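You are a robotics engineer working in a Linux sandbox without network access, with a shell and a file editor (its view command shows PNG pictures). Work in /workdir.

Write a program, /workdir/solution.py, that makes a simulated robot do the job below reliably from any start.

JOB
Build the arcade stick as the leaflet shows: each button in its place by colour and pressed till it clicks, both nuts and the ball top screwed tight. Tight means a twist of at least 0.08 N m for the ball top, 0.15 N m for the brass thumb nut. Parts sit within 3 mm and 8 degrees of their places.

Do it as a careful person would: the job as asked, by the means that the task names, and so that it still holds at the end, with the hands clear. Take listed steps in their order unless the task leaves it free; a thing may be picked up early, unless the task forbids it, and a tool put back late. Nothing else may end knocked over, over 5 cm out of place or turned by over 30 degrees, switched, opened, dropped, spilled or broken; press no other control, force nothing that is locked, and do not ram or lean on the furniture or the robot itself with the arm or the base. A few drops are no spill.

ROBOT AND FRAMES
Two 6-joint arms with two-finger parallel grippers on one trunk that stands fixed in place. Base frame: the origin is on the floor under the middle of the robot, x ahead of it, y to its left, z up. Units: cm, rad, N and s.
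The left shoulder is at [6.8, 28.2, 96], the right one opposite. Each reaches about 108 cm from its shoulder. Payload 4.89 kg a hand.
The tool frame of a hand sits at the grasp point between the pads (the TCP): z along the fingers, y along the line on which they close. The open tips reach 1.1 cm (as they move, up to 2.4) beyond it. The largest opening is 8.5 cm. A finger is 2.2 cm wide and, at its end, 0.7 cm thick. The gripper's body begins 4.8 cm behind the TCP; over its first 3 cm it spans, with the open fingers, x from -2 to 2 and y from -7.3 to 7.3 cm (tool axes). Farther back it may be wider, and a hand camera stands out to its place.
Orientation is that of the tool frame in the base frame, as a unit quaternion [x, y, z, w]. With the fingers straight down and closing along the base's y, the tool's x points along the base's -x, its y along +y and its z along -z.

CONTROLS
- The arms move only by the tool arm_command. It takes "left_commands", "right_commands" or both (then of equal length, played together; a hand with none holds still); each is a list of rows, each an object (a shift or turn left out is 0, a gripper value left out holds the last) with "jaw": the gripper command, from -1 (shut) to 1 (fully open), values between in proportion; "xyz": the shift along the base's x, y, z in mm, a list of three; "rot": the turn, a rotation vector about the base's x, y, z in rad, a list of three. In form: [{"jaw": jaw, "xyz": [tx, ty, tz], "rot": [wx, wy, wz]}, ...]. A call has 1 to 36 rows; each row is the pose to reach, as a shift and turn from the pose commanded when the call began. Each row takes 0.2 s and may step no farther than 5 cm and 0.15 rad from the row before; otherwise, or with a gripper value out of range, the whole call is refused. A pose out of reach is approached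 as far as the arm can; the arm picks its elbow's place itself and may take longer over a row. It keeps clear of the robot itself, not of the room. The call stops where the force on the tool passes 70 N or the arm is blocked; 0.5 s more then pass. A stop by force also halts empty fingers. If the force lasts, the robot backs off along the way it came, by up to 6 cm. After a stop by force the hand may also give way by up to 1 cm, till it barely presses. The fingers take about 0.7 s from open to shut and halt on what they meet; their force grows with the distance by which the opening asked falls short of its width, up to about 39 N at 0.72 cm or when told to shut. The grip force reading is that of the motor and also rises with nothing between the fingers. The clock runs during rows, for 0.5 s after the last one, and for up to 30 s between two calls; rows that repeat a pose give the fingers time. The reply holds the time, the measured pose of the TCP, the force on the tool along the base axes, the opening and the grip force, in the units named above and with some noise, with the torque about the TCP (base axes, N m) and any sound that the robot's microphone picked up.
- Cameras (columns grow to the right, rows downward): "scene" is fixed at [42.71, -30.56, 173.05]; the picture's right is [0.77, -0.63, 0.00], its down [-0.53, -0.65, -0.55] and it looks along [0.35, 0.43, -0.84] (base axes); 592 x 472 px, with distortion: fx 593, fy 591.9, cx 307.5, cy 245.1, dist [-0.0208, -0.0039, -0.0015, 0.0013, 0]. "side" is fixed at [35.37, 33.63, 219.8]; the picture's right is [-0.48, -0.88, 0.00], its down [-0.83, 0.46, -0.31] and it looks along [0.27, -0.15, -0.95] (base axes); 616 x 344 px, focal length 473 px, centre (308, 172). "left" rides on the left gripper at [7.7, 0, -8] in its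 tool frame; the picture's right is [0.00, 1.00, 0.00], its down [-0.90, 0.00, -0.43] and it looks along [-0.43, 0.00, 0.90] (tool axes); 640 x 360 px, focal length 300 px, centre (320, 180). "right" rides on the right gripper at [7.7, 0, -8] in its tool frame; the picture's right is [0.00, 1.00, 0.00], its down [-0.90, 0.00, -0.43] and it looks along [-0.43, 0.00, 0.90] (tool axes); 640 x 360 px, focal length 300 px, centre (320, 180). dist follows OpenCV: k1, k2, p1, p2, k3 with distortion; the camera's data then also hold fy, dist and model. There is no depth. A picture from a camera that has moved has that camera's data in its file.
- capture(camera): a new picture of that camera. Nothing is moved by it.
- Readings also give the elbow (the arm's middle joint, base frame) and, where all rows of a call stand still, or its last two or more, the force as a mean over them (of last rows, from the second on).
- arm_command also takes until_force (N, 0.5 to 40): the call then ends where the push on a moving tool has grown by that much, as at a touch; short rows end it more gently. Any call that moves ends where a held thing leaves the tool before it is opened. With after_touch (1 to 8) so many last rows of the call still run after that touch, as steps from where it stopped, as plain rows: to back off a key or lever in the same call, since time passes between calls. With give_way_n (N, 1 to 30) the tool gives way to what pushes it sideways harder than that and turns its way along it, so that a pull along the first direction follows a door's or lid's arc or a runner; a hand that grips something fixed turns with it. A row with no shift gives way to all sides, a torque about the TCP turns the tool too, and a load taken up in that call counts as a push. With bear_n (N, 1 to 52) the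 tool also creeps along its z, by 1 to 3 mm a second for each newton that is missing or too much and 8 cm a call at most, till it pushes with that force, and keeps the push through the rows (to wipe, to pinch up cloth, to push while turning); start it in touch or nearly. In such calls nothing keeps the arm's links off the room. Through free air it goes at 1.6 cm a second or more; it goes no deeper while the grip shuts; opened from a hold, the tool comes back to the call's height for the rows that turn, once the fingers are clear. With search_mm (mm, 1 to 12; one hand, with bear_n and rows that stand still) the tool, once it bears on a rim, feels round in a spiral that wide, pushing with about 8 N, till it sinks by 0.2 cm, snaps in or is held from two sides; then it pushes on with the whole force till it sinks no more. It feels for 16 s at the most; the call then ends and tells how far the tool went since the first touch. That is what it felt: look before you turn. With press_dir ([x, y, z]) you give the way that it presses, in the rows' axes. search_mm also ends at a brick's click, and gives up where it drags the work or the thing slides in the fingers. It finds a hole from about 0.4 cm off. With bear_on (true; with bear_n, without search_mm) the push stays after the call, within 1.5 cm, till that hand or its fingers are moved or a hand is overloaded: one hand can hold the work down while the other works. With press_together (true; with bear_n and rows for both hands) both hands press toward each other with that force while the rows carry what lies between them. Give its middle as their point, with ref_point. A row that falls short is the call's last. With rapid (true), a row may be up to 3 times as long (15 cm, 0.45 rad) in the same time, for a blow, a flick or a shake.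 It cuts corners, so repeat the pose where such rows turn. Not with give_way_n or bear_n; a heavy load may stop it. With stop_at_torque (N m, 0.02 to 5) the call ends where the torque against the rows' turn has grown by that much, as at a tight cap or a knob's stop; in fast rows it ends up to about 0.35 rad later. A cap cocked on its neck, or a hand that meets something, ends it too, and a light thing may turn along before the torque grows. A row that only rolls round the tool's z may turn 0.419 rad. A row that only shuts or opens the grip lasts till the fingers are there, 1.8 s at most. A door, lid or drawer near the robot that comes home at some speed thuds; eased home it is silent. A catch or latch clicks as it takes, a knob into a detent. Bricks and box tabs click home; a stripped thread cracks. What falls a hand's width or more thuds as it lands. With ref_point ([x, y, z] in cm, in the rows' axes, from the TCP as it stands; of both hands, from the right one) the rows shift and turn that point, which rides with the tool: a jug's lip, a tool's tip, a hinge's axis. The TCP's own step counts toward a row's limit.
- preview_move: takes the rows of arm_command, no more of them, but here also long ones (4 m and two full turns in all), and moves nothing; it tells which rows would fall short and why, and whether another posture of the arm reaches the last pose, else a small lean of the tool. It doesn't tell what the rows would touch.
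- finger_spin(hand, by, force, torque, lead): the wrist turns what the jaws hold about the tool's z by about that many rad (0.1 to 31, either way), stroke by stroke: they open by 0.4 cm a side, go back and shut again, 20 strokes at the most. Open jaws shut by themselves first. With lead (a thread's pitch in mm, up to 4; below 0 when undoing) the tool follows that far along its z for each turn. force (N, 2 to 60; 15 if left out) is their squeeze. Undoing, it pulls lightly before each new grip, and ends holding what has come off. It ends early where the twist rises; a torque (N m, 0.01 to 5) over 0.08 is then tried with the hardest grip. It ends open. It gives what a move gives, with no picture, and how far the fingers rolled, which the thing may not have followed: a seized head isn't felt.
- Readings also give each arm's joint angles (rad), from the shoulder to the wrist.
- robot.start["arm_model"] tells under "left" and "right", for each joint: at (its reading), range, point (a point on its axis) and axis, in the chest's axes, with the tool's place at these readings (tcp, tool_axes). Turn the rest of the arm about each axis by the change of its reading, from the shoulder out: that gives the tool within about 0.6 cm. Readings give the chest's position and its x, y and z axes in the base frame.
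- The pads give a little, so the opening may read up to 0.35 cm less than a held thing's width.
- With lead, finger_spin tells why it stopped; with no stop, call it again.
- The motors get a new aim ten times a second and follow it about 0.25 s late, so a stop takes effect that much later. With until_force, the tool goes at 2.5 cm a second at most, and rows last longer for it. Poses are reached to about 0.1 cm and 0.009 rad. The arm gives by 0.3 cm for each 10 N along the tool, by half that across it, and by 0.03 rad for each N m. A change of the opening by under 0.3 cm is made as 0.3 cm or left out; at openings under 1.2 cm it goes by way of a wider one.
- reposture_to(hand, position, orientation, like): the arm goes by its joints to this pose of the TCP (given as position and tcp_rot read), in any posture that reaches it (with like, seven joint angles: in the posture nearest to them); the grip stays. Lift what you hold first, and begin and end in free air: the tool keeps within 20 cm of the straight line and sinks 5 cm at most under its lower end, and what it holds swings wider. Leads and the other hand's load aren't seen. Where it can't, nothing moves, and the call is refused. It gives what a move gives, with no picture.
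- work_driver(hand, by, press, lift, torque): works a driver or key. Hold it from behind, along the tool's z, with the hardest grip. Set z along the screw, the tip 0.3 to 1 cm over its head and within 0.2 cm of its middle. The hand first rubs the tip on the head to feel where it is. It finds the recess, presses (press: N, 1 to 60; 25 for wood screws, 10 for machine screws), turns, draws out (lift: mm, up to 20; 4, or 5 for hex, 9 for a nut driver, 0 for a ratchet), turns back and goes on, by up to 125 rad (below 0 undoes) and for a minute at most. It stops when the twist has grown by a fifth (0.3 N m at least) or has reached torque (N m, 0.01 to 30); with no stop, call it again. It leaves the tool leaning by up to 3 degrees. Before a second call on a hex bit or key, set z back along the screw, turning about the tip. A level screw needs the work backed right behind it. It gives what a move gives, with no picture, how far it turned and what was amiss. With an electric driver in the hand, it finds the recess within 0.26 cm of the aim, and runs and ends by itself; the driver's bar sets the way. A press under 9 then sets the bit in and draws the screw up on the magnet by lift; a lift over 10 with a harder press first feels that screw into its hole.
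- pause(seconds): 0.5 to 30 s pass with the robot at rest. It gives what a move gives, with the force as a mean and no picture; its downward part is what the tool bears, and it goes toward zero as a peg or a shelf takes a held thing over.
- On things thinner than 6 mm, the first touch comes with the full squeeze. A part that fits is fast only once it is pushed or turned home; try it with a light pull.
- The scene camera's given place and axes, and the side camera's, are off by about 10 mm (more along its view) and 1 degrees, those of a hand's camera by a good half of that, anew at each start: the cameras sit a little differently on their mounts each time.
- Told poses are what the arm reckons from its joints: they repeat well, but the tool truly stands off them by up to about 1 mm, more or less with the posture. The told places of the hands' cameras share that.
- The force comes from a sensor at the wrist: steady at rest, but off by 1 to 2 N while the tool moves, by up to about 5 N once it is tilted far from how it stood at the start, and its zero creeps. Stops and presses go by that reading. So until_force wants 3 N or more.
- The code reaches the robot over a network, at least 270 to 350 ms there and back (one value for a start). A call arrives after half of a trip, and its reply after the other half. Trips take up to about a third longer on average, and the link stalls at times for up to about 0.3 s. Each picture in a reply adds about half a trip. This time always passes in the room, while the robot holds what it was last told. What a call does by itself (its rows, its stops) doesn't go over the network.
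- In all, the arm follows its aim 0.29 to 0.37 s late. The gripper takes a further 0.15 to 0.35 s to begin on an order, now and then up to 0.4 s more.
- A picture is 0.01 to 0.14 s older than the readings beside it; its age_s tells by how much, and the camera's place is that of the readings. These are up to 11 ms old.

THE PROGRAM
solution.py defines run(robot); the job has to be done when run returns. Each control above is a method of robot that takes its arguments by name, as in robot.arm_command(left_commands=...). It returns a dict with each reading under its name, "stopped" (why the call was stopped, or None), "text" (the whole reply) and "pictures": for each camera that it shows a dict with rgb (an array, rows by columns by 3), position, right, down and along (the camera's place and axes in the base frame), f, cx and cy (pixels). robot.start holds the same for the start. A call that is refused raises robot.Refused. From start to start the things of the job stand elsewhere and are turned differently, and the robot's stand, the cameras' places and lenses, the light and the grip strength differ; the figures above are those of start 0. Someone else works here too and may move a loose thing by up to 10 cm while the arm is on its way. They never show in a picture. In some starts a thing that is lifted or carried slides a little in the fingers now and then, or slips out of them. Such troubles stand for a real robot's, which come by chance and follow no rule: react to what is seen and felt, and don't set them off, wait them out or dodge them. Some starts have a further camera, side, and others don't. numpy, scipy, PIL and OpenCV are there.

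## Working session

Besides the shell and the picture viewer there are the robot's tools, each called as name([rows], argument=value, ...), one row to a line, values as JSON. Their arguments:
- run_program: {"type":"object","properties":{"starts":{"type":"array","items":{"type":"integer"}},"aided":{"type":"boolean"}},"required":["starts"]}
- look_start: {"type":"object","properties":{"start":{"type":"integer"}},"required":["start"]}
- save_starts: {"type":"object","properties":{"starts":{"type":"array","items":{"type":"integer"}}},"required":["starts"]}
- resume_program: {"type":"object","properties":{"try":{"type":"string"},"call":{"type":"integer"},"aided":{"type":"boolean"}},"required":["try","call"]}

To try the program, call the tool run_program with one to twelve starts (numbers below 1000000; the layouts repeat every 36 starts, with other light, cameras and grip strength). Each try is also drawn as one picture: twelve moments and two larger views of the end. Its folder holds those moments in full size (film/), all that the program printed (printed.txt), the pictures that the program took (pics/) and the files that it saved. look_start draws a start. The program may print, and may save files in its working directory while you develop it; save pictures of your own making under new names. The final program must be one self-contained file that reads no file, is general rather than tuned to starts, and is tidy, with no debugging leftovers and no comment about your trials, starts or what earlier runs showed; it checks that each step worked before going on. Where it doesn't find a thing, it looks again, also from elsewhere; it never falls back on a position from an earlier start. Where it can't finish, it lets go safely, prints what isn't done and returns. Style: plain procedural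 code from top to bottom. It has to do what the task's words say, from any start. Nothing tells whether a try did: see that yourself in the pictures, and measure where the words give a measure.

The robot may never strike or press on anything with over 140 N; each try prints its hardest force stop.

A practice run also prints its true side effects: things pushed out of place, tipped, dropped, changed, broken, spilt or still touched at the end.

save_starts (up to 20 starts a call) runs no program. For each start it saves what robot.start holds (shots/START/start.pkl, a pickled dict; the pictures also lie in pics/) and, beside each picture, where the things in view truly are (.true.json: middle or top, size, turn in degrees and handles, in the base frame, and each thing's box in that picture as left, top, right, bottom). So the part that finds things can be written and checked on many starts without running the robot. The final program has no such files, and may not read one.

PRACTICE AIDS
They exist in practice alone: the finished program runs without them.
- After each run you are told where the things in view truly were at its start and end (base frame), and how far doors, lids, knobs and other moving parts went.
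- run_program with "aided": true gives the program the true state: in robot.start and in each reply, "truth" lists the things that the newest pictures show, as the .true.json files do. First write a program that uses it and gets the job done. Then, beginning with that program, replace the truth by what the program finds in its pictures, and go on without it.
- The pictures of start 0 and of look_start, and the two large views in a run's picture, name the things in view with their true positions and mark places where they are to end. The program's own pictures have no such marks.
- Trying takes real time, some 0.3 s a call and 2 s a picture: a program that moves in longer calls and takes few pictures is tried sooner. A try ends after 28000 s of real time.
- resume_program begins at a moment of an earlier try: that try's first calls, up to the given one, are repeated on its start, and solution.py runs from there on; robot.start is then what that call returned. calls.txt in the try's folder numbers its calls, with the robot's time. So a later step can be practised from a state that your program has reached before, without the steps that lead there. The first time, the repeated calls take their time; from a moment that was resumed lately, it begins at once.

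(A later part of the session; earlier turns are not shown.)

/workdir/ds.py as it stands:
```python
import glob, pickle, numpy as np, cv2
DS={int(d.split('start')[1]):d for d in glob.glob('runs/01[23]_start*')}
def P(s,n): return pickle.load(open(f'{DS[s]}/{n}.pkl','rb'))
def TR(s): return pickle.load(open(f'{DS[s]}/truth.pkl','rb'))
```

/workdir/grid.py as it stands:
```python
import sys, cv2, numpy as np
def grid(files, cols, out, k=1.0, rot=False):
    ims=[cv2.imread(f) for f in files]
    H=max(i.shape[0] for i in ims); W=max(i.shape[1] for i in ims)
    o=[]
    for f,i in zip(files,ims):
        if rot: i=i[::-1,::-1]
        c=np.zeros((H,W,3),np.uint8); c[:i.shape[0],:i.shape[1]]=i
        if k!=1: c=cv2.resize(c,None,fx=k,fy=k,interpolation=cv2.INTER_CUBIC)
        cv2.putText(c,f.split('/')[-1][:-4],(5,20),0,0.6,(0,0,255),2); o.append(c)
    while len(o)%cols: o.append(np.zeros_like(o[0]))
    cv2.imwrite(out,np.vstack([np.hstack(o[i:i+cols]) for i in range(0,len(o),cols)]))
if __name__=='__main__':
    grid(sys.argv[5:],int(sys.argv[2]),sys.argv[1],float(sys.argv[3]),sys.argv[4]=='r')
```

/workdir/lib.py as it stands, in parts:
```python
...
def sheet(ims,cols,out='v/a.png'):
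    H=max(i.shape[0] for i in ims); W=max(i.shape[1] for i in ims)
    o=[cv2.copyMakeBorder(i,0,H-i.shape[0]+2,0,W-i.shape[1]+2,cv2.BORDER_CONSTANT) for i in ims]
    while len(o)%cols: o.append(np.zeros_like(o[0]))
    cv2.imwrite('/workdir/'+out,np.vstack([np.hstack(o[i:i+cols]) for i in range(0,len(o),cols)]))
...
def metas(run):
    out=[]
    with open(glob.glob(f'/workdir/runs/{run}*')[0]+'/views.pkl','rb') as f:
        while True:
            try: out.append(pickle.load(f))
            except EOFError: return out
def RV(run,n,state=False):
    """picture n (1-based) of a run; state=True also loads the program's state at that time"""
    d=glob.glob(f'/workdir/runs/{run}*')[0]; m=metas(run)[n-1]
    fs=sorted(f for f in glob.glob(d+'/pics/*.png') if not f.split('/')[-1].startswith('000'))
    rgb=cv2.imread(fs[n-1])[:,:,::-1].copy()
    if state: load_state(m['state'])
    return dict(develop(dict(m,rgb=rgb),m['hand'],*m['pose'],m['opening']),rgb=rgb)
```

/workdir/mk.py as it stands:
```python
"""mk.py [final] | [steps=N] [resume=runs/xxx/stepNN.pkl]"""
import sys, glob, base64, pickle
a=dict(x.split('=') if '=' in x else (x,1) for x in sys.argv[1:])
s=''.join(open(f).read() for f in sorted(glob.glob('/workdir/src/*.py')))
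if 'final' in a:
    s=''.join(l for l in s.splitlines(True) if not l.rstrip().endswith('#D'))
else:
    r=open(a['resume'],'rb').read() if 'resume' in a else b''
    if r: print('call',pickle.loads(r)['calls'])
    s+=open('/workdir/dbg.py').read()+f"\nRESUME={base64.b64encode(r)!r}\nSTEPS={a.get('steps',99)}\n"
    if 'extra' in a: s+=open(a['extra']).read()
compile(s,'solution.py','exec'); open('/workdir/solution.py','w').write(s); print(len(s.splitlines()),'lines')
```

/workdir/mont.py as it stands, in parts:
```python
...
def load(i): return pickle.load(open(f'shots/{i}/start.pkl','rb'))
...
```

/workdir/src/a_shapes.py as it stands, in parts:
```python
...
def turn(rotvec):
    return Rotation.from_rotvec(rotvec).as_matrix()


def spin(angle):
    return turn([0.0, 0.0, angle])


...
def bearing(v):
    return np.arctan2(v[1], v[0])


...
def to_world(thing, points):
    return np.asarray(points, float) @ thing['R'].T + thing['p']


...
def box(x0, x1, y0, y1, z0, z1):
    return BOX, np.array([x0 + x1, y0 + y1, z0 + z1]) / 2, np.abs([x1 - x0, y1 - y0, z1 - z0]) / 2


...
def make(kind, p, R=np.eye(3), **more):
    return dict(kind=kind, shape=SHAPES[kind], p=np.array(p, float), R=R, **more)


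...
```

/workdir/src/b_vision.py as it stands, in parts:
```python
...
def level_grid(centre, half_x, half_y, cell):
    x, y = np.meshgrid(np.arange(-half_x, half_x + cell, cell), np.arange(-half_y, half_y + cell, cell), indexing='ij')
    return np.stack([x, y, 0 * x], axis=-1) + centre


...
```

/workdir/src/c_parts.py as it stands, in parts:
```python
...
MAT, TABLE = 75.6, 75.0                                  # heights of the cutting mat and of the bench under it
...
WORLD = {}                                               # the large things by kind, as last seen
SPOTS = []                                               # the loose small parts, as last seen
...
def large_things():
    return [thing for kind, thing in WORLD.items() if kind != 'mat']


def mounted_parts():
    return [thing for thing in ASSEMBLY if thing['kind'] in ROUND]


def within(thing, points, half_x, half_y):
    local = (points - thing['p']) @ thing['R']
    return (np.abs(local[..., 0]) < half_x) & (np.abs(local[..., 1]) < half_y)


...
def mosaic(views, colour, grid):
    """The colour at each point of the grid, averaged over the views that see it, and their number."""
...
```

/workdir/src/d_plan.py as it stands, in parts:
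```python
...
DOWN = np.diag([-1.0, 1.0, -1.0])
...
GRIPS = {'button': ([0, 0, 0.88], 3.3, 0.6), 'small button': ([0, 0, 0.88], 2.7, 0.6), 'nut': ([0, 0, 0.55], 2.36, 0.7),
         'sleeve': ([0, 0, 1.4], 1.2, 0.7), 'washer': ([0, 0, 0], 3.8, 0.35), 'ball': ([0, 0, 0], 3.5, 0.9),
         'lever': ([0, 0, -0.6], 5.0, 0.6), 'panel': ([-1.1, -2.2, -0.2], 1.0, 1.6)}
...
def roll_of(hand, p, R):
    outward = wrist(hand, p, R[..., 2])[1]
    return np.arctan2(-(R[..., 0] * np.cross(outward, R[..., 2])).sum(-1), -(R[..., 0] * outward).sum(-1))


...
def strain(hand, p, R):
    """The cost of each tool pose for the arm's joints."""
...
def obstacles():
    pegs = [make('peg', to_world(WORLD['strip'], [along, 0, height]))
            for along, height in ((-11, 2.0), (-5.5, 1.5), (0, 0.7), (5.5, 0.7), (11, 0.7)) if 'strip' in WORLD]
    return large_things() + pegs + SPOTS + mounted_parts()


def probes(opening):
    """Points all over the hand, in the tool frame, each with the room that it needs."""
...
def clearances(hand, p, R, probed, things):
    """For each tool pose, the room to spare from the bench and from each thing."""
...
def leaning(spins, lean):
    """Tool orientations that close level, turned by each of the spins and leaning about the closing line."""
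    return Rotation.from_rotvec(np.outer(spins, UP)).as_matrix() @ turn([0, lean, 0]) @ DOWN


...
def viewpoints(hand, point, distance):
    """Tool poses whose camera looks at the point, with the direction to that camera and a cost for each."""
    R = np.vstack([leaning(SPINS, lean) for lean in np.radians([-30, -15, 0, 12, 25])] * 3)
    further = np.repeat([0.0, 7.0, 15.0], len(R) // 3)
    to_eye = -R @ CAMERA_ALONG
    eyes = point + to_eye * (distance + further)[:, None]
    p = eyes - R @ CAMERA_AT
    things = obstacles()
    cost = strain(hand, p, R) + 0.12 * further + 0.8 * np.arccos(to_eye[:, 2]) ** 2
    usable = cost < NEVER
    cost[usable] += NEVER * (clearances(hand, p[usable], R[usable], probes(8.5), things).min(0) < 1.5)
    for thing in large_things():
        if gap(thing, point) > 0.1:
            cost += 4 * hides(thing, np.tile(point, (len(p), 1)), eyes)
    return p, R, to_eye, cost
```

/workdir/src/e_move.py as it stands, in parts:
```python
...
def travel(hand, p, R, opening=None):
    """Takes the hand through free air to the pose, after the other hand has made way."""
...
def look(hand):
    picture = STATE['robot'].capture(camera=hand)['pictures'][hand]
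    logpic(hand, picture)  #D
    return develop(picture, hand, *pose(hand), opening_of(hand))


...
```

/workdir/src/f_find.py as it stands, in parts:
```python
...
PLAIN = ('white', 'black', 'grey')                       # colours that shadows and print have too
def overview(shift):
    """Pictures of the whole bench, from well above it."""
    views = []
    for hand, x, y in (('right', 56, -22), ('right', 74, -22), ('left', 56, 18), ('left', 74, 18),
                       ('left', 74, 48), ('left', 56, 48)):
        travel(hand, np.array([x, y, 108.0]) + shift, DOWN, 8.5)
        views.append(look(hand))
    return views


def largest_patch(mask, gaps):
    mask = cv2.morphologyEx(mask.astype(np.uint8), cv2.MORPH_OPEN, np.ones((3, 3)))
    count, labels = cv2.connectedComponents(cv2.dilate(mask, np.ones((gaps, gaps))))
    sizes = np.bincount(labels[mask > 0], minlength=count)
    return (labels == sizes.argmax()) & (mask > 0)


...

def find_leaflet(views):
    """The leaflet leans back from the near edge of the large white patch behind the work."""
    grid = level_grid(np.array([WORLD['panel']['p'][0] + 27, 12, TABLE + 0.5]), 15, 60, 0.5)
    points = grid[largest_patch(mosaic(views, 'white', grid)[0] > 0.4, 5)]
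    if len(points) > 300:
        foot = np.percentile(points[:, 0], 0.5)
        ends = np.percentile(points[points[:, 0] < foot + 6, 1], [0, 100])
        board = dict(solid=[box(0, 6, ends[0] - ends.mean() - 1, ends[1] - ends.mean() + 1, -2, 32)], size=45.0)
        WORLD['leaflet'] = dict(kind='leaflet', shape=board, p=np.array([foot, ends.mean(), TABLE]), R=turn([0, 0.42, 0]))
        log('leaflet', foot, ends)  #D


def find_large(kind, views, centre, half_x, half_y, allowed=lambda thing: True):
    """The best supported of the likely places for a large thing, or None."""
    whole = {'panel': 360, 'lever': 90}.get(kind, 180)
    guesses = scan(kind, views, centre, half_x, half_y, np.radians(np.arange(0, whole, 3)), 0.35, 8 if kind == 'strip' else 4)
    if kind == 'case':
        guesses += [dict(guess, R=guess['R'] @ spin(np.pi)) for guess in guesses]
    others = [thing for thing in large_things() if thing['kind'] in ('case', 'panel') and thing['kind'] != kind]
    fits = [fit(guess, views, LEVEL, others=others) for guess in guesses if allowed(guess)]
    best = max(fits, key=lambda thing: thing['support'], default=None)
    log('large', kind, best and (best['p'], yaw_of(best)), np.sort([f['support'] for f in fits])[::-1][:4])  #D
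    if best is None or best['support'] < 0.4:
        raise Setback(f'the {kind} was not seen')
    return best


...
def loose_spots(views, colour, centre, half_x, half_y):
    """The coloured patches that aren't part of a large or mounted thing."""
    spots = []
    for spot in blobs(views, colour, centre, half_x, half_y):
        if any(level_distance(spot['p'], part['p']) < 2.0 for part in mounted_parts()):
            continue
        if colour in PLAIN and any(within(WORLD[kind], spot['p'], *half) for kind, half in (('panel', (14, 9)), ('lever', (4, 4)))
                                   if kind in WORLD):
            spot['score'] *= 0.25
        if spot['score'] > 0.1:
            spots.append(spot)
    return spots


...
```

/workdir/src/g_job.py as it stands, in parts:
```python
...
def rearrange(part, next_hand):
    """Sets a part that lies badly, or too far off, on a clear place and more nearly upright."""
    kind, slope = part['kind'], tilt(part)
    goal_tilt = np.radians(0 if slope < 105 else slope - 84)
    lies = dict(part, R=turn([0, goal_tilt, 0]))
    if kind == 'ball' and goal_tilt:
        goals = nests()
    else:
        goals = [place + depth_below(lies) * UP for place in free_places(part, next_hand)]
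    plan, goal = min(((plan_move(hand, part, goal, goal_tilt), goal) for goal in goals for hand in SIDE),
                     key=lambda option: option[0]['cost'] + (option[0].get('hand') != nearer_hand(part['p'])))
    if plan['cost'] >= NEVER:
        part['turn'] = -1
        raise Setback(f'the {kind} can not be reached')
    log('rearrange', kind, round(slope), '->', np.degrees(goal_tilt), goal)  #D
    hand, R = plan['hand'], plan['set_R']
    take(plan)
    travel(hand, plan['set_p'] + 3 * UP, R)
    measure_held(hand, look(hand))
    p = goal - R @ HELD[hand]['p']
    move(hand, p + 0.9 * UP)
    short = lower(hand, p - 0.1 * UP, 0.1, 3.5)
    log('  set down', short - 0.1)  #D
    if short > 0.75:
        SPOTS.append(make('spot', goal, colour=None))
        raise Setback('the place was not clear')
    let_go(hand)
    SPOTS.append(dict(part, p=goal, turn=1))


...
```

```bash
cd /workdir && head -60 runs/015_start0/log.txt | cut -c1-220; sed -n 1,32p runs/015_start0/moves.txt | cut -c1-260; wc -l src/*
```

```text
== finding the case, the panel and the lever unit left 3 try 0 call 0 t 0.00 real 0
  [pic 1 call 2]
  [pic 2 call 4]
  [pic 3 call 7]
  [pic 4 call 9]
  [pic 5 call 11]
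  [pic 6 call 13]
leaflet 103.95 [ 4.5 40.5]
  [pic 7 call 15]
  [pic 8 call 17]
  [pic 9 call 19]
  [pic 10 call 21]
  [pic 11 call 23]
mount left [-0.   -0.01  0.02  0.43 -0.26 -0.11] [86.69 50.75 78.22] -90.01 0.92 5
leaflet 103.19 [-5.5 13.5]
mat (80.77 19.21) (39.47 92.38) 0.60
large case ([85.63 19.74 80.8 ] -90.05) [0.6  0.47 0.43 0.38]
large lever ([64.91 59.72 78.8 ] 16.14) [0.65]
large strip ([68.18 17.86 76.6 ] 90.00) [0.64 0.56 0.56 0.54]
spots teal ((94.50 -18.30 0.79) (89.80 -29.80 0.39) (88.80 -27.50 0.15))
spots purple ((79.50 -7.80 0.75) (83.50 -12.80 0.71) (90.50 54.20 0.14) (90.30 58.50 0.14))
spots orange ((76.00 -0.00 0.65) (93.30 -7.30 0.63) (62.30 73.50 0.24) (67.80 14.20 0.21) (60.80 -25.00 0.17) (67.30 20.20 0.16))
spots yellow ((93.00 -0.00 0.77) (87.00 -8.30 0.73) (65.30 7.00 0.62) (68.80 12.00 0.53) (89.50 6.70 0.18) (85.50 -6.50 0.10))
spots white ((101.50 -10.50 0.87) (86.50 -1.00 0.80) (102.80 1.20 0.45) (93.80 32.20 0.35) (102.80 12.70 0.33) (102.80 3.70 0.29))
spots red ((68.50 17.70 0.69) (79.00 -7.80 0.14) (83.00 -12.80 0.14) (109.30 24.70 0.13))
spots black ((69.80 32.50 0.63) (61.80 59.00 0.12) (77.00 60.50 0.42) (92.80 -2.50 0.41) (108.00 -18.50 0.34) (96.80 -8.50 0.33))
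spots grey ((68.30 23.20 0.52) (94.80 -5.00 0.29) (58.00 -34.50 0.22) (58.00 58.00 0.18) (52.80 45.00 0.15) (109.80 34.70 0.13))
== the lever unit left 2 try 0 call 23 t 32.20 real 46
  [pic 12 call 25]
  [pic 13 call 27]
large case ([85.71 19.73 80.8 ] -90.05) [0.77 0.53 0.52 0.49]
examined case [85.71 19.73 80.82] -90.04 0.77
  [pic 14 call 29]
  [pic 15 call 31]
large lever ([64.88 59.83 78.8 ] 16.06) [0.78 0.27 0.26 0.13]
examined lever [64.88 59.82 78.67] 15.96 0.86
take left lever lean [0. 0.] cost 0.18 roll -13.46
  [pic 16 call 33]
  hover [ 0.06 -0.17 -0.  ] 0.62 False
  width 4.99 landing [0.01 0.01 0.01]
  [pic 17 call 39]
  in hand [ 0.05 -0.    0.05] [ 0.05  1.7  -0.09] 0.35
  base [0.12 0.03 0.  ] -0.17 0.13
TROUBLE the case is not where it was
== the lever unit left 2 try 1 call 45 t 88.20 real 127
  [pic 18 call 47]
  [pic 19 call 49]
large case ([85.69 19.75 80.82] -89.99) [0.76 0.5  0.5  0.45]
examined case [85.7  19.74 80.79] -89.98 0.77
  [pic 20 call 51]
  [pic 21 call 53]
large lever ([64.99 59.61 78.62] 15.72) [0.84 0.28 0.26 0.22]
examined lever [64.99 59.61 78.62] 15.70 0.84
take left lever lean [0. 0.] cost 0.18 roll -13.49
  [pic 22 call 55]
  hover [ 0.06 -0.21 -0.  ] 0.68 False
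  width 4.99 landing [-0.01  0.01 -0.01]
  [pic 23 call 61]
  in hand [0.03 0.01 0.04] [-0.08  1.18  0.04] 0.35
  base [0.1 0.1 0. ] -0.12 0.07
1 1.50 right 3 8.50 {} [ 55.94 -22.   108.  ] miss [-0.06  0.    0.  ] [ 0.    0.   -0.11] F (-0.20 0.40 -0.10) w 8.50 None ()
3 4.30 right 6 8.50 {} [ 73.98 -21.97 107.99] miss [-0.02  0.03 -0.01] [ 0.    0.   -0.11] F (-0.60 0.10 -0.60) w 8.50 None ()
5 8.30 right 12 None {} [ 43.97 -49.96 110.01] miss [-0.03  0.04  0.01] [ 0.    0.   -0.11] F (0.60 0.70 -1.00) w 8.50 None ()
6 10.40 left 5 8.50 {} [ 56.01  17.98 107.95] miss [ 0.01 -0.02 -0.05] [0. 0. 0.] F (-0.40 0.50 0.20) w 8.50 None ()
8 13.10 left 6 8.50 {} [ 74.    18.04 107.95] miss [ 0.    0.04 -0.05] [0. 0. 0.] F (0.00 0.50 0.00) w 8.50 None ()
10 16.50 left 9 8.50 {} [ 73.99  48.05 108.02] miss [-0.01  0.05  0.02] [-0.11  0.    0.  ] F (-0.10 -0.30 0.10) w 8.50 None ()
12 19.20 left 6 8.50 {} [ 56.01  48.01 107.97] miss [ 0.01  0.01 -0.03] [0.23 0.11 0.  ] F (0.30 -0.30 0.20) w 8.50 None ()
14 23.30 left 9 8.50 {} [82.56 50.16 90.7 ] miss [-0.04  0.03  0.  ] [-0.11 -0.04  0.02] F (-1.80 0.40 1.10) w 8.50 None ()
16 25.30 left 2 8.50 {} [82.55 50.17 90.69] miss [-0.05  0.04 -0.01] [-0.11 -0.18  0.02] F (-1.60 0.40 1.30) w 8.50 None ()
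18 27.20 left 2 8.50 {} [82.55 50.17 90.69] miss [-0.05  0.04 -0.01] [-0.11 -0.18  0.02] F (-1.70 0.30 1.30) w 8.50 None ()
20 29.60 left 3 8.50 {} [82.81 56.55 86.72] miss [0.03 0.08 0.02] [-0.11 -0.18  0.02] F (-1.10 1.20 1.50) w 8.50 None ()
22 32.20 left 5 8.50 {} [83.87 43.82 86.73] miss [-0.01  0.01  0.03] [-0.11 -0.18  0.02] F (-1.20 1.00 1.10) w 8.50 None ()
24 41.00 left 7 8.50 {} [79.22 22.37 95.32] miss [-0.03  0.02  0.02] [-0.11 -0.18  0.02] F (-1.10 1.00 1.30) w 8.50 None ()
26 43.00 left 2 8.50 {} [79.21 22.38 95.32] miss [-0.04  0.03  0.02] [-0.11 -0.18  0.02] F (-1.30 0.70 1.50) w 8.50 None ()
28 47.60 left 11 8.50 {} [68.32 59.8  87.27] miss [ 0.01  0.08 -0.03] [0.   0.07 0.  ] F (-1.80 0.20 1.00) w 8.50 None ()
30 49.60 left 2 8.50 {} [68.33 59.78 87.29] miss [ 0.02  0.06 -0.01] [0.   0.18 0.  ] F (-1.30 0.30 1.20) w 8.50 None ()
32 52.90 left 7 5.90 {} [64.9  59.83 87.28] miss [0.02 0.01 0.05] [-0.08 -0.24 -0.09] F (-0.20 0.20 0.40) w 5.93 None ()
34 58.50 left 20 None {'until_force': 5.0} [64.97 59.63 79.5 ] miss [ 0.02 -0.02 -0.03] [ 0.03 -0.23 -0.09] F (-0.10 0.60 0.50) w 5.93 None ()
35 60.80 left 1 0 {} [64.96 59.66 79.54] miss [0.01 0.01 0.01] [ 0.26 -0.2  -0.09] F (-0.80 -0.20 1.00) w 4.99 None ()
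36 63.00 left 6 None {} [64.94 59.66 87.26] miss [-0.01  0.01  0.03] [-0.24  0.08 -0.09] F (-0.30 -0.20 -1.60) w 4.99 None ()
37 69.00 left 24 None {} [85.13 27.54 83.41] miss [0.02 0.03 0.02] [-0.08 -0.24  0.2 ] F (-0.20 0.20 -1.10) w 4.99 None ()
38 70.20 left 1 None {} [85.11 27.54 83.41] miss [0.   0.03 0.02] [-0.08 -0.08  0.2 ] F (-0.20 0.30 -1.10) w 4.99 None ()
40 72.20 left 2 None {} [85.09 27.55 85.38] miss [-0.02  0.01 -0.03] [0. 0. 0.] F (-0.20 0.20 -1.20) w 4.99 None ()
41 78.30 left 24 None {} [64.98 59.66 87.49] miss [ 0.02  0.   -0.05] [-0.05  0.34 -0.36] F (-0.30 -0.20 -1.40) w 4.99 None ()
42 80.50 left 5 None {} [64.99 59.63 82.54] miss [ 0.03 -0.03  0.  ] [-0.08 -0.24 -0.36] F (-0.20 -0.30 -1.30) w 4.99 None ()
43 84.80 left 16 None {'until_force': 5.0} [64.99 59.66 79.54] miss [0.03 0.   0.  ] [ 0.02 -0.11 -0.36] F (-1.30 -0.10 0.90) w 4.99 None ()
44 86.50 left 1 5.90 {} [64.99 59.66 79.54] miss [0.03 0.   0.  ] [-0.1  -0.13 -0.36] F (-0.30 0.20 0.60) w 5.97 None ()
45 88.20 left 3 None {} [64.98 59.63 83.05] miss [ 0.02 -0.03  0.01] [ 0.02 -0.11 -0.36] F (-0.30 0.40 -0.60) w 5.97 None ()
46 92.80 left 16 8.50 {} [79.19 22.34 95.28] miss [-0.05 -0.02 -0.04] [-0.05 -0.04 -0.22] F (-1.70 0.40 1.10) w 8.50 None ()
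48 94.80 left 2 8.50 {} [79.19 22.35 95.29] miss [-0.05 -0.01 -0.03] [-0.16 -0.04 -0.2 ] F (-1.80 0.50 1.20) w 8.50 None ()
50 99.20 left 11 8.50 {} [68.34 59.69 87.1 ] miss [ 0.01  0.04 -0.02] [-0.25 -0.18 -0.06] F (-0.80 0.60 1.60) w 8.50 None ()
52 101.30 left 2 8.50 {} [68.36 59.66 87.1 ] miss [ 0.03  0.01 -0.02] [-0.25 -0.18 -0.06] F (-1.00 0.70 1.60) w 8.50 None ()
  228 src/a_shapes.py
  175 src/b_vision.py
  235 src/c_parts.py
  185 src/d_plan.py
  153 src/e_move.py
  220 src/f_find.py
  360 src/g_job.py
 1556 total
```

```bash
cd /workdir && cat > t7.py <<'E'
from lib import *
np.set_printoptions(precision=4)
ms=metas('015_start0')
for m in ms[2:4]+ms[6:7]+ms[13:17]:
    p,R=m['pose']; A=np.array([m['right'],m['down'],m['along']]).T
    print(m['position'],m['along'],m['f'],m.get('age_s'),(np.array(m['position'])-p)@R,np.degrees(Rotation.from_matrix(R.T@A).as_rotvec()))
for i in (0,5,11,20):
    s=pickle.load(open(f'shots/{i}/start.pkl','rb'))
    for h in('left','right'):
        m=s['pictures'][h]; p=np.array(s[h+'_position']); R=Rotation.from_quat(s[h+'_tcp_rot']).as_matrix(); A=np.array([m['right'],m['down'],m['along']]).T
        print(i,h,m['f'],m['cx'],(np.array(m['position'])-p)@R,(R.T@A)[:,2])
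E
python3 t7.py; ls runs/015_start0/pics | sed -n 9,14p; python3 grid.py v/a.png 3 0.66 r runs/015_start0/pics/0{07,09,11,13,33,39}_left.png
```

```text
[ 48.22  17.97 115.91] [ 0.4318 -0.0006 -0.902 ] 300.0 0.09 [ 7.79 -0.01 -7.96] [-20.0632 -20.072   88.502 ]
[ 66.21  18.   115.92] [ 0.4316 -0.0005 -0.9021] 300.0 0.089 [ 7.79 -0.04 -7.97] [-20.0567 -20.0577  88.4953]
[ 78.87  50.16 101.22] [ 0.011 -0.001 -1.   ] 300.0 0.099 [ 7.7844 -0.019  -7.9806] [-20.13   -20.0117  88.4518]
[64.67 59.73 97.82] [ 0.007   0.0006 -1.    ] 300.0 0.089 [ 7.7764 -0.07   -8.0095] [-20.0251 -19.9346  88.4799]
[64.67 59.72 97.82] [ 0.007   0.0006 -1.    ] 300.0 0.083 [ 7.7926 -0.06   -7.9719] [-20.1126 -20.022   88.4656]
[57.39 57.66 95.21] [ 0.4183  0.1182 -0.9005] 300.0 0.096 [ 7.7879 -0.0536 -7.9587] [-20.1336 -19.9558  88.4561]
[85.05 35.34 91.35] [ 0.003  -0.431  -0.9023] 300.0 0.077 [ 7.7889 -0.0267 -7.9511] [-20.0331 -19.9082  88.6091]
0 left 300.0 320.0 [ 7.77 -0.02 -7.96] [-0.4316 -0.0004  0.902 ]
0 right 300.0 320.0 [ 7.68   -0.0254 -8.01  ] [-0.4318  0.001   0.902 ]
5 left 300.0 320.0 [ 7.7961 -0.0544 -7.9844] [-0.4304  0.0017  0.9026]
5 right 300.0 320.0 [ 7.624  -0.024  -8.0153] [-0.4293  0.0006  0.9032]
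11 left 300.0 320.0 [ 7.78 -0.01 -7.97] [-0.4308 -0.0002  0.9025]
11 right 300.0 320.0 [ 7.69  -0.016 -8.01 ] [-0.4304  0.0007  0.9026]
20 left 300.0 320.0 [ 7.764  -0.0614 -7.9555] [-0.4302  0.0026  0.9028]
20 right 300.0 320.0 [ 7.684  -0.03   -8.0054] [-0.4301  0.0022  0.9028]
002_right.json
002_right.png
004_right.json
004_right.png
008_left.json
008_left.png[ WARN:0@0.005] global loadsave.cpp:275 findDecoder imread_('runs/015_start0/pics/007_left.png'): can't open/read file: check file path/integrity
[ WARN:0@0.005] global loadsave.cpp:275 findDecoder imread_('runs/015_start0/pics/009_left.png'): can't open/read file: check file path/integrity
[ WARN:0@0.005] global loadsave.cpp:275 findDecoder imread_('runs/015_start0/pics/011_left.png'): can't open/read file: check file path/integrity
[ WARN:0@0.017] global loadsave.cpp:275 findDecoder imread_('runs/015_start0/pics/039_left.png'): can't open/read file: check file path/integrity
Traceback (most recent call last):
  File "/workdir/grid.py", line 14, in <module>
    grid(sys.argv[5:],int(sys.argv[2]),sys.argv[1],float(sys.argv[3]),sys.argv[4]=='r')
    ~~~~^^^^^^^^^^^^^^^^^^^^^^^^^^^^^^^^^^^^^^^^^^^^^^^^^^^^^^^^^^^^^^^^^^^^^^^^^^^^^^^
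  File "/workdir/grid.py", line 4, in grid
    H=max(i.shape[0] for i in ims); W=max(i.shape[1] for i in ims)
  File "/workdir/grid.py", line 4, in <genexpr>
    H=max(i.shape[0] for i in ims); W=max(i.shape[1] for i in ims)
          ^^^^^^^
AttributeError: 'NoneType' object has no attribute 'shape'
```

View /workdir/v/a.png

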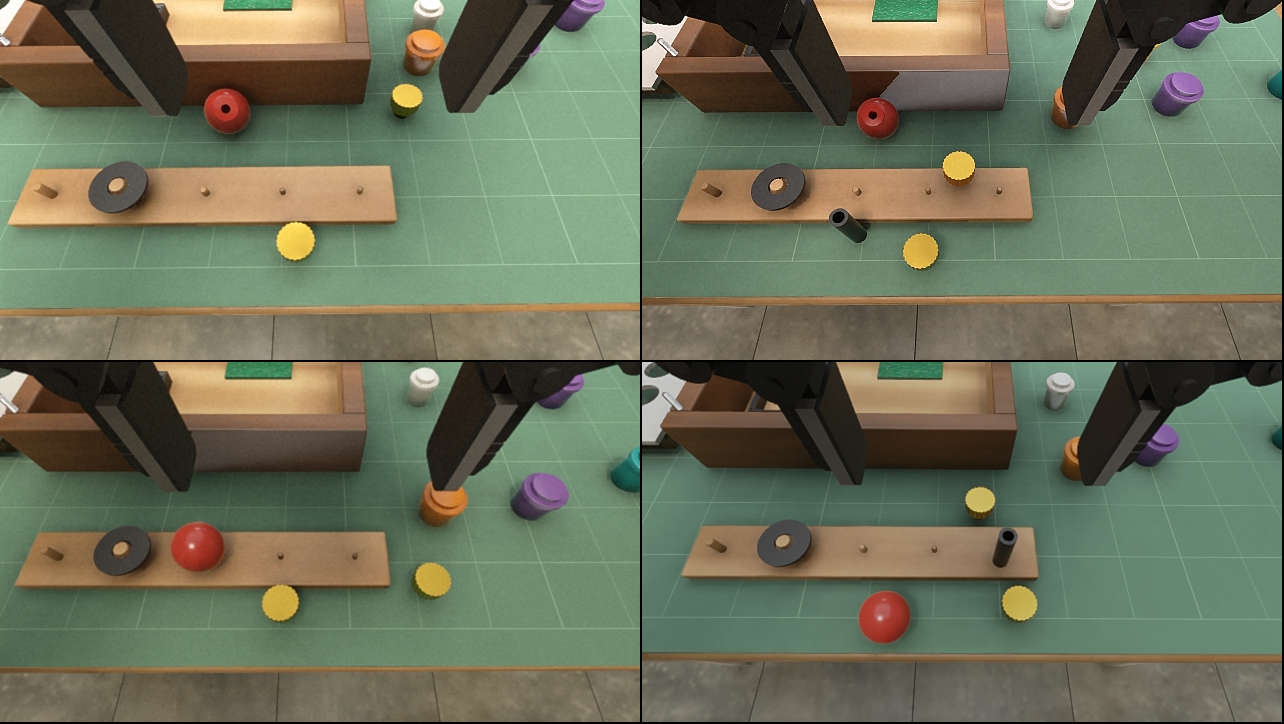

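```bash
cd /workdir && sed -i 's/0.8 \* np.arccos(to_eye\[:, 2\]) \*\* 2/1.6 * (1 - to_eye[:, 2])/' src/d_plan.py && python3 grid.py v/a.png 3 0.66 r $(ls runs/015_start0/pics/*_left.png | sed -n '2,5p;15,16p') && echo ok
```

```text
ok
```

View /workdir/v/a.png

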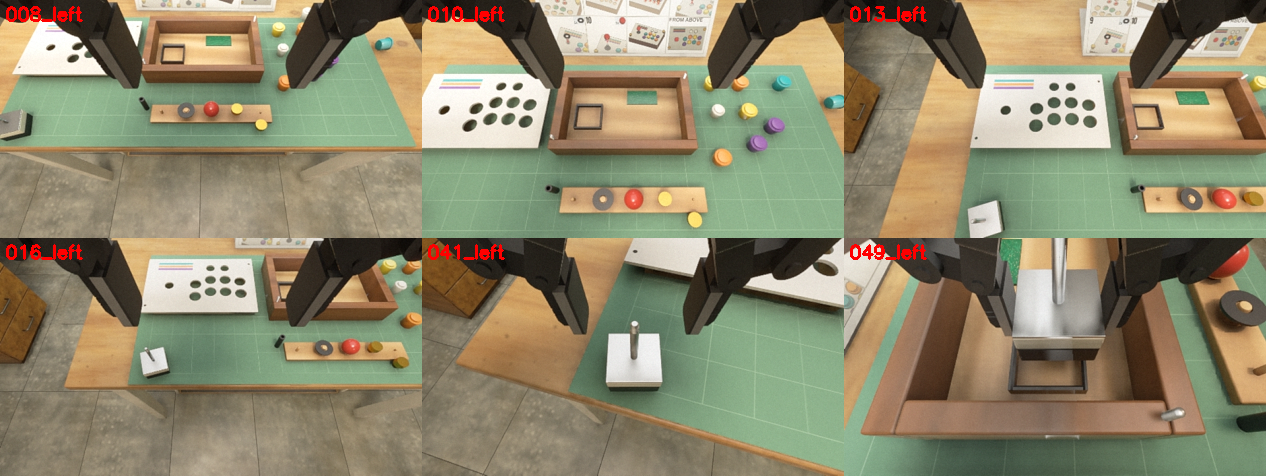

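```bash
cd /workdir && sed -n '1,4p;44,50p' runs/015_start0/calls.txt | cut -c1-150; python3 - <<'E'
s=open('/workdir/src/f_find.py').read()
s=s.replace("np.array([x, y, 108.0]) + shift, DOWN, 8.5)","np.array([x, y, 108.0]) + shift, DOWN, 0.0)")
s=s.replace("""(('right', 56, -22), ('right', 74, -22), ('left', 56, 18), ('left', 74, 18),
                       ('left', 74, 48), ('left', 56, 48)):""","""(('right', 58, -28), ('right', 78, -16), ('left', 56, 12), ('left', 78, 24),
                       ('left', 78, 50), ('left', 56, 42)):""")
s=s.replace("points = grid[largest_patch(mosaic(views, 'white', grid)[0] > 0.4, 5)]","points = grid[largest_patch(cv2.blur(mosaic(views, 'white', grid)[0], (5, 5)) > 0.3, 5)]")
open('/workdir/src/f_find.py','w').write(s)
E
python3 mk.py steps=4
```

```text
1 1.5 s arm_command
2 1.9 s capture
3 4.3 s arm_command
4 4.7 s capture
44 86.5 s arm_command
45 88.2 s arm_command
46 92.8 s arm_command
47 93.1 s capture
48 94.8 s arm_command
49 95.2 s capture
50 99.2 s arm_command
1608 lines
```

run_program(starts=[36,58])

```text
start 36: the program ran to its end; ended at 216 s after 98 calls; force stops 0; side effects: none; picture: runs/016_start36/film.png
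truly, at the start (base frame, cm): arcade stick case middle [86.4, 20.0, 78.9], turned -90.0 degrees; lever unit middle [65.6, 60.1, 79.8], turned -164.0 degrees; button panel middle [87.4, 51.0, 78.0], turned -90.0 degrees; shaft sleeve middle [70.6, 32.9, 77.7], turned 31.0 degrees; dust washer middle [68.9, 23.5, 77.9], turned -90.0 degrees; arcade button middle [94.5, -17.3, 77.1], turned -135.0 degrees; arcade button middle [76.5, 0.5, 77.1], turned 100.0 degrees; arcade button middle [94.4, -0.5, 77.1], turned -90.0 degrees; arcade button middle [83.4, -12.1, 77.1], turned -88.0 degrees; arcade button middle [79.4, -7.3, 77.1], turned -90.0 degrees; arcade button middle [86.9, -7.3, 77.1], turned -90.0 degrees; arcade button middle [89.7, -28.8, 76.6], turned 17.0 degrees; arcade button middle [94.4, -7.3, 77.1], turned -90.0 degrees; small arcade button middle [100.9, -9.7, 77.1], turned 14.0 degrees; small arcade button middle [86.9, -0.5, 77.1], turned -90.0 degrees; ball top middle [68.9, 18.0, 78.3], turned -90.0 degrees
truly, at the end (base frame, cm): arcade stick case middle [86.4, 20.0, 78.9], turned -90.0 degrees; lever unit middle [85.8, 27.8, 80.6], turned 90.0 degrees; button panel middle [87.4, 51.0, 78.0], turned -90.0 degrees; shaft sleeve middle [70.6, 32.9, 77.7], turned 31.0 degrees; dust washer middle [68.9, 23.5, 77.9], turned -90.0 degrees; arcade button middle [94.5, -17.3, 77.1], turned -135.0 degrees; arcade button middle [76.5, 0.5, 77.1], turned 100.0 degrees; arcade button middle [94.4, -0.5, 77.1], turned -90.0 degrees; arcade button middle [83.4, -12.1, 77.1], turned -88.0 degrees; arcade button middle [79.4, -7.3, 77.1], turned -90.0 degrees; arcade button middle [86.9, -7.3, 77.1], turned -90.0 degrees; arcade button middle [89.7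, -28.8, 76.6], turned 17.0 degrees; arcade button middle [94.4, -7.3, 77.1], turned -90.0 degrees; small arcade button middle [100.9, -9.7, 77.1], turned 14.0 degrees; small arcade button middle [86.9, -0.5, 77.1], turned -90.0 degrees; ball top middle [68.9, 18.0, 78.3], turned -90.0 degrees
Trouble with the panel: the panel can not be reached.
Trouble with the panel: the panel can not be reached.
Trouble with the panel: the panel can not be reached.
Trouble with the panel: the panel can not be reached.
Trouble with the panel: the panel can not be reached.
Not done: the panel; finding the small parts

start 58: the program ran to its end; ended at 209 s after 97 calls; force stops 0; side effects: none; picture: runs/016_start58/film.png
truly, at the start (base frame, cm): arcade stick case middle [78.8, 4.0, 78.9], turned 83.0 degrees; lever unit middle [62.5, 38.5, 79.8], turned 5.0 degrees; button panel middle [82.4, 36.0, 78.0], turned -90.0 degrees; shaft sleeve middle [60.2, 4.0, 77.7], turned -154.0 degrees; dust washer middle [63.9, 8.5, 77.9], turned -90.0 degrees; arcade button middle [95.2, -40.4, 77.1], turned -45.0 degrees; arcade button middle [74.4, -15.5, 77.1], turned -90.0 degrees; arcade button middle [92.1, -14.5, 77.1], turned -103.0 degrees; arcade button middle [85.9, -27.8, 77.1], turned 167.0 degrees; arcade button middle [74.4, -24.2, 77.1], turned 124.0 degrees; arcade button middle [81.9, -22.3, 77.1], turned -90.0 degrees; arcade button middle [81.9, -42.3, 76.8], turned 122.0 degrees; arcade button middle [89.9, -20.2, 77.1], turned 57.0 degrees; small arcade button middle [94.2, -26.4, 77.1], turned 106.0 degrees; small arcade button middle [81.1, -14.4, 77.1], turned -176.0 degrees; ball top middle [63.9, 3.0, 78.3], turned -90.0 degrees
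truly, at the end (base frame, cm): arcade stick case middle [78.8, 4.0, 78.9], turned 83.0 degrees; lever unit middle [78.4, -3.9, 80.6], turned -7.0 degrees; button panel middle [82.4, 36.0, 78.0], turned -90.0 degrees; shaft sleeve middle [60.2, 4.0, 77.7], turned -154.0 degrees; dust washer middle [63.9, 8.5, 77.9], turned -90.0 degrees; arcade button middle [95.2, -40.4, 77.1], turned -45.0 degrees; arcade button middle [74.4, -15.5, 77.1], turned -90.0 degrees; arcade button middle [92.1, -14.5, 77.1], turned -103.0 degrees; arcade button middle [85.9, -27.8, 77.1], turned 167.0 degrees; arcade button middle [74.4, -24.2, 77.1], turned 124.0 degrees; arcade button middle [81.9, -22.3, 77.1], turned -90.0 degrees; arcade button middle [81.9, -42.3, 76.8], turned 122.0 degrees; arcade button middle [89.9, -20.2, 77.1], turned 57.0 degrees; small arcade button middle [94.2, -26.4, 77.1], turned 106.0 degrees; small arcade button middle [81.1, -14.4, 77.1], turned -176.0 degrees; ball top middle [63.9, 3.0, 78.3], turned -90.0 degrees
Trouble with the panel: the panel can not be reached.
Trouble with the panel: the panel can not be reached.
Trouble with the panel: the panel can not be reached.
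Trouble with the panel: the panel can not be reached.
Trouble with the panel: the panel can not be reached.
Not done: the panel; finding the small parts
```

```bash
cd /workdir && for s in 36 58; do grep -v '\[pic' runs/016_start$s/log.txt | grep -v '^spots' | head -26 | cut -c1-200; done; cat > t7.py <<'E'
from lib import *
def log(*a): pass
for run in('016_start36','016_start58'):
    n=len(metas(run)); RV(run,n,True)
    case=WORLD['case']; thing=WORLD['panel']; goal=to_world(case,[0,0,.4]); yaw=bearing(case['R'][:,0])
    for a in (0,np.pi):
        R=thing['R']@leaning([a],0); p=to_world(thing,GRIPS['panel'][0])-R[:,:,2]*.8
        print(a,np.degrees(roll_of('left',p,R)),strain('left',p,R),clearances('left',p,R,probes(2.9),[t for t in obstacles() if t is not thing]).T)
        for t in obstacles():
            c=clearances('left',p,R,probes(2.9),[t])
            if len(c)>1 and c[1]<0: print(t['kind'],t['p'],t.get('colour'),t.get('score'))
E
python3 t7.py
```

```text
== finding the case, the panel and the lever unit left 4 try 0 call 0 t 0.00 real 0
leaflet 103.55 [-2.5 22.5]
mount left [-0.15  0.32  0.23 -0.21 -0.02  0.19] [87.44 50.96 78.23] -89.97 0.93 5
mat (81.17 20.00) (39.23 91.58) 0.57
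large case ([86.49 19.93 80.8 ] -89.99) [0.82 0.59 0.53 0.42]
large lever ([65.61 60.05 78.8 ] 16.03) [0.78 0.26 0.25]
large strip ([68.94 17.98 76.6 ] 90.08) [0.74]
== the lever unit left 3 try 0 call 23 t 41.30 real 64
large case ([86.44 19.97 80.8 ] -90.00) [0.8  0.56 0.48 0.48]
examined case [86.42 19.96 80.85] -89.98 0.83
large lever ([65.61 60.07 78.8 ] 16.22) [0.78 0.29 0.21 0.15]
examined lever [65.62 60.08 78.73] 16.10 0.84
take left lever lean [0. 0.] cost 0.18 roll -13.19
  hover [ 0.01 -0.01 -0.  ] 0.86 False
  width 4.99 landing [-0.02  0.    0.05]
  in hand [-0.   -0.01 -0.01] [ 0.01 -1.47 -0.  ] 0.78
  base [-0.02 -0.    0.  ] -0.05 0.70
  aim miss [ 0.05 -0.01 -0.01] [-0.03  0.21  0.25]
  short 0.02 [ 0.03 -0.07  0.02] (-0.20 -0.70 0.90)
placed lever [ 0.04 -0.   -0.03] 0.34 0.88
== the panel left 2 try 0 call 47 t 99.00 real 147
large case ([86.42 19.97 80.85] -90.00) [0.68 0.57 0.45 0.44]
examined case [86.41 19.97 80.88] -90.00 0.74
large panel ([87.43 50.95 78.23] -90.01) [0.89 0.35 0.31 0.12]
examined panel [87.44 50.95 78.21] -90.00 0.89
TROUBLE the panel can not be reached
== finding the case, the panel and the lever unit left 4 try 0 call 0 t 0.00 real 0
leaflet 98.05 [-24.5  21. ]
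mount left [ 0.19  0.01  0.04  0.37  0.43 -0.24] [82.39 35.98 78.21] -89.99 0.90 5
mat (76.20 5.20) (90.40 39.60) 90.00
large case ([78.79  3.98 80.8 ] 82.87) [0.74 0.6  0.51 0.45]
large lever ([62.47 38.49 78.8 ] 5.18) [0.71 0.34 0.19]
large strip ([63.84  3.04 76.6 ] 89.73) [0.69 0.59 0.56 0.41]
== the lever unit left 3 try 0 call 23 t 38.50 real 61
large case ([78.8   3.97 80.8 ] 82.94) [0.77 0.56 0.48 0.47]
examined case [78.79  3.98 80.84] 82.95 0.78
large lever ([62.48 38.46 78.8 ] 4.79) [0.79 0.28 0.25 0.11]
examined lever [62.49 38.47 78.75] 4.80 0.82
take left lever lean [0. 0.] cost 2.08 roll -5.31
  hover [ 0.02 -0.   -0.  ] 0.83 False
  width 5.00 landing [-0.01 -0.04 -0.04]
  in hand [ 0.01 -0.01  0.02] [ 0.08 -0.04  0.02] 0.82
  base [-0.02 -0.01  0.  ] 0.02 0.74
  aim miss [-0.02 -0.04 -0.04] [-0.08 -0.04  0.14]
  short -0.03 [ 0.   -0.01 -0.03] (-0.40 0.30 1.90)
placed lever [-0.02 -0.   -0.01] -90.07 0.83
== the panel left 2 try 0 call 46 t 93.50 real 140
large case ([78.81  3.99 80.84] 83.01) [0.68 0.58 0.48 0.45]
examined case [78.81  3.99 80.82] 83.00 0.74
large panel ([82.37 35.98 78.21] -90.01) [0.91 0.41 0.34 0.33]
examined panel [82.37 35.98 78.21] -90.01 0.91
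TROUBLE the panel can not be reached
0 [-106.88] [0.19] [[ 0.81  9.   -0.52  2.39  0.28]]
panel [87.43 50.95 78.23] None 0.6074429154396057
spot [91.67 54.5  79.73] purple 0.17424974
3.141592653589793 [73.12] [0.13] [[ 0.81  9.   -0.52  2.39  0.28]]
panel [87.43 50.95 78.23] None 0.6074429154396057
spot [91.67 54.5  79.73] purple 0.17424974
0 [-96.65] [0.17] [[ 0.78  9.   -0.52  2.33]]
panel [82.41 35.97 78.2 ] None 0.6181695461273193
spot [86.45 39.95 79.71] purple 0.13543753
3.141592653589793 [83.35] [0.15] [[ 0.78  9.   -0.52  2.33]]
panel [82.41 35.97 78.2 ] None 0.6181695461273193
spot [86.45 39.95 79.71] purple 0.13543753
```

```bash
cd /workdir && cat > t7.py <<'E'
from lib import *
ims=[]
for run in('016_start36','016_start58'):
    RV(run,12,True); vs=[RV(run,n) for n in range(1,7)]
    pan=WORLD['panel']; WORLD.clear(); WORLD['panel']=pan
    grid = level_grid(np.array([WORLD['panel']['p'][0] + 27, 12, TABLE + 0.5]), 15, 60, 0.5)
    m,c=mosaic(vs,'white',grid)
    ims+= [vs[3]['rgb'][::-1,::-1,::-1].copy(),cv2.resize(np.dstack([m*255,m*255,m*255+40*(c==0)]).clip(0,255).astype(np.uint8)[::-1,::-1],None,fx=2.6,fy=2.6)]
sheet(ims,2)
E
python3 t7.py
```

```text
(no output)
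```

View /workdir/v/a.png

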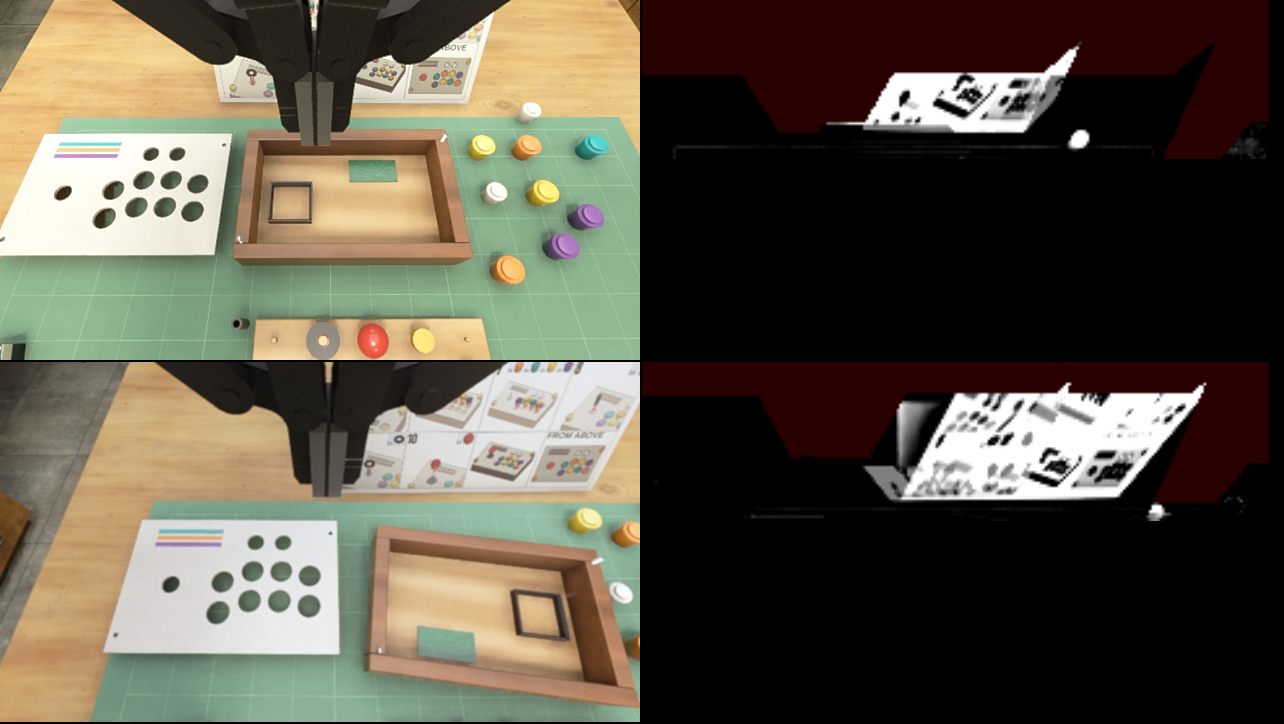

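```bash
cd /workdir && python3 - <<'E'
s=open('/workdir/src/f_find.py').read()
a=s.index("    for hand, x, y in (("); b=s.index("        views.append(look(hand))")
s=s[:a]+"""    for hand, x, y, quarters in (('right', 77, -14, -1), ('right', 58, -22, 0), ('right', 77, -36, 1), ('left', 56, 12, 0),
                                 ('left', 76, 8, -1), ('left', 78, 32, -1), ('left', 72, 58, -1), ('left', 56, 42, 0)):
        travel(hand, np.array([x, y, 108.0]) + shift, spin(quarters * np.pi / 2) @ DOWN, 0.0)
"""+s[b:]
a=s.index("def find_leaflet"); b=s.index("def find_large")
s=s[:a]+'''def find_leaflet(views):
    """The leaflet leans back from the near edge of the wide white patch behind the work."""
    WORLD.pop('leaflet', None)
    grid = level_grid(np.array([WORLD['panel']['p'][0] + 24, 12, TABLE + 0.5]), 12, 60, 0.5)
    white = mosaic(views, 'white', grid)[0] > 0.4
    wide = np.flatnonzero(white.sum(1) > 40)
    if len(wide) > 4:
        points = grid[wide[0]:][:7][largest_patch(white[wide[0]:][:7], 7)]
        low, high = points.min(0), points.max(0)
        board = dict(solid=[box(0, 6, -1, high[1] - low[1] + 1, -2, 32)], size=60.0)
        WORLD['leaflet'] = dict(kind='leaflet', shape=board, p=low - 0.5, R=turn([0, 0.42, 0]))
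        log('leaflet', low, high)  #D


'''+s[b:]
s=s.replace("""        if colour in PLAIN and any(within(WORLD[kind], spot['p'], *half) for kind, half in (('panel', (14, 9)), ('lever', (4, 4)))
                                   if kind in WORLD):
            spot['score'] *= 0.25
        if spot['score'] > 0.1:
""","""        if any(within(WORLD[kind], spot['p'], *half) for kind, half in (('panel', (14, 9)), ('lever', (4, 4))) if kind in WORLD):
            spot['score'] *= 0.25 if colour in PLAIN else 0.6
        if spot['score'] > (0.12 if colour in PLAIN else 0.2):
""")
open('/workdir/src/f_find.py','w').write(s)
s=open('/workdir/src/d_plan.py').read()
s=s.replace("return large_things() + pegs + SPOTS + mounted_parts()","return large_things() + pegs + mounted_parts() + [spot for spot in SPOTS if spot['kind'] != 'spot' or spot['score'] > 0.3]")
open('/workdir/src/d_plan.py','w').write(s)
s=open('/workdir/src/g_job.py').read()
s=s.replace("make('spot', goal, colour=None)","make('spot', goal, colour=None, score=1.0)")
open('/workdir/src/g_job.py','w').write(s)
E
python3 mk.py steps=8
```

```text
1609 lines
```

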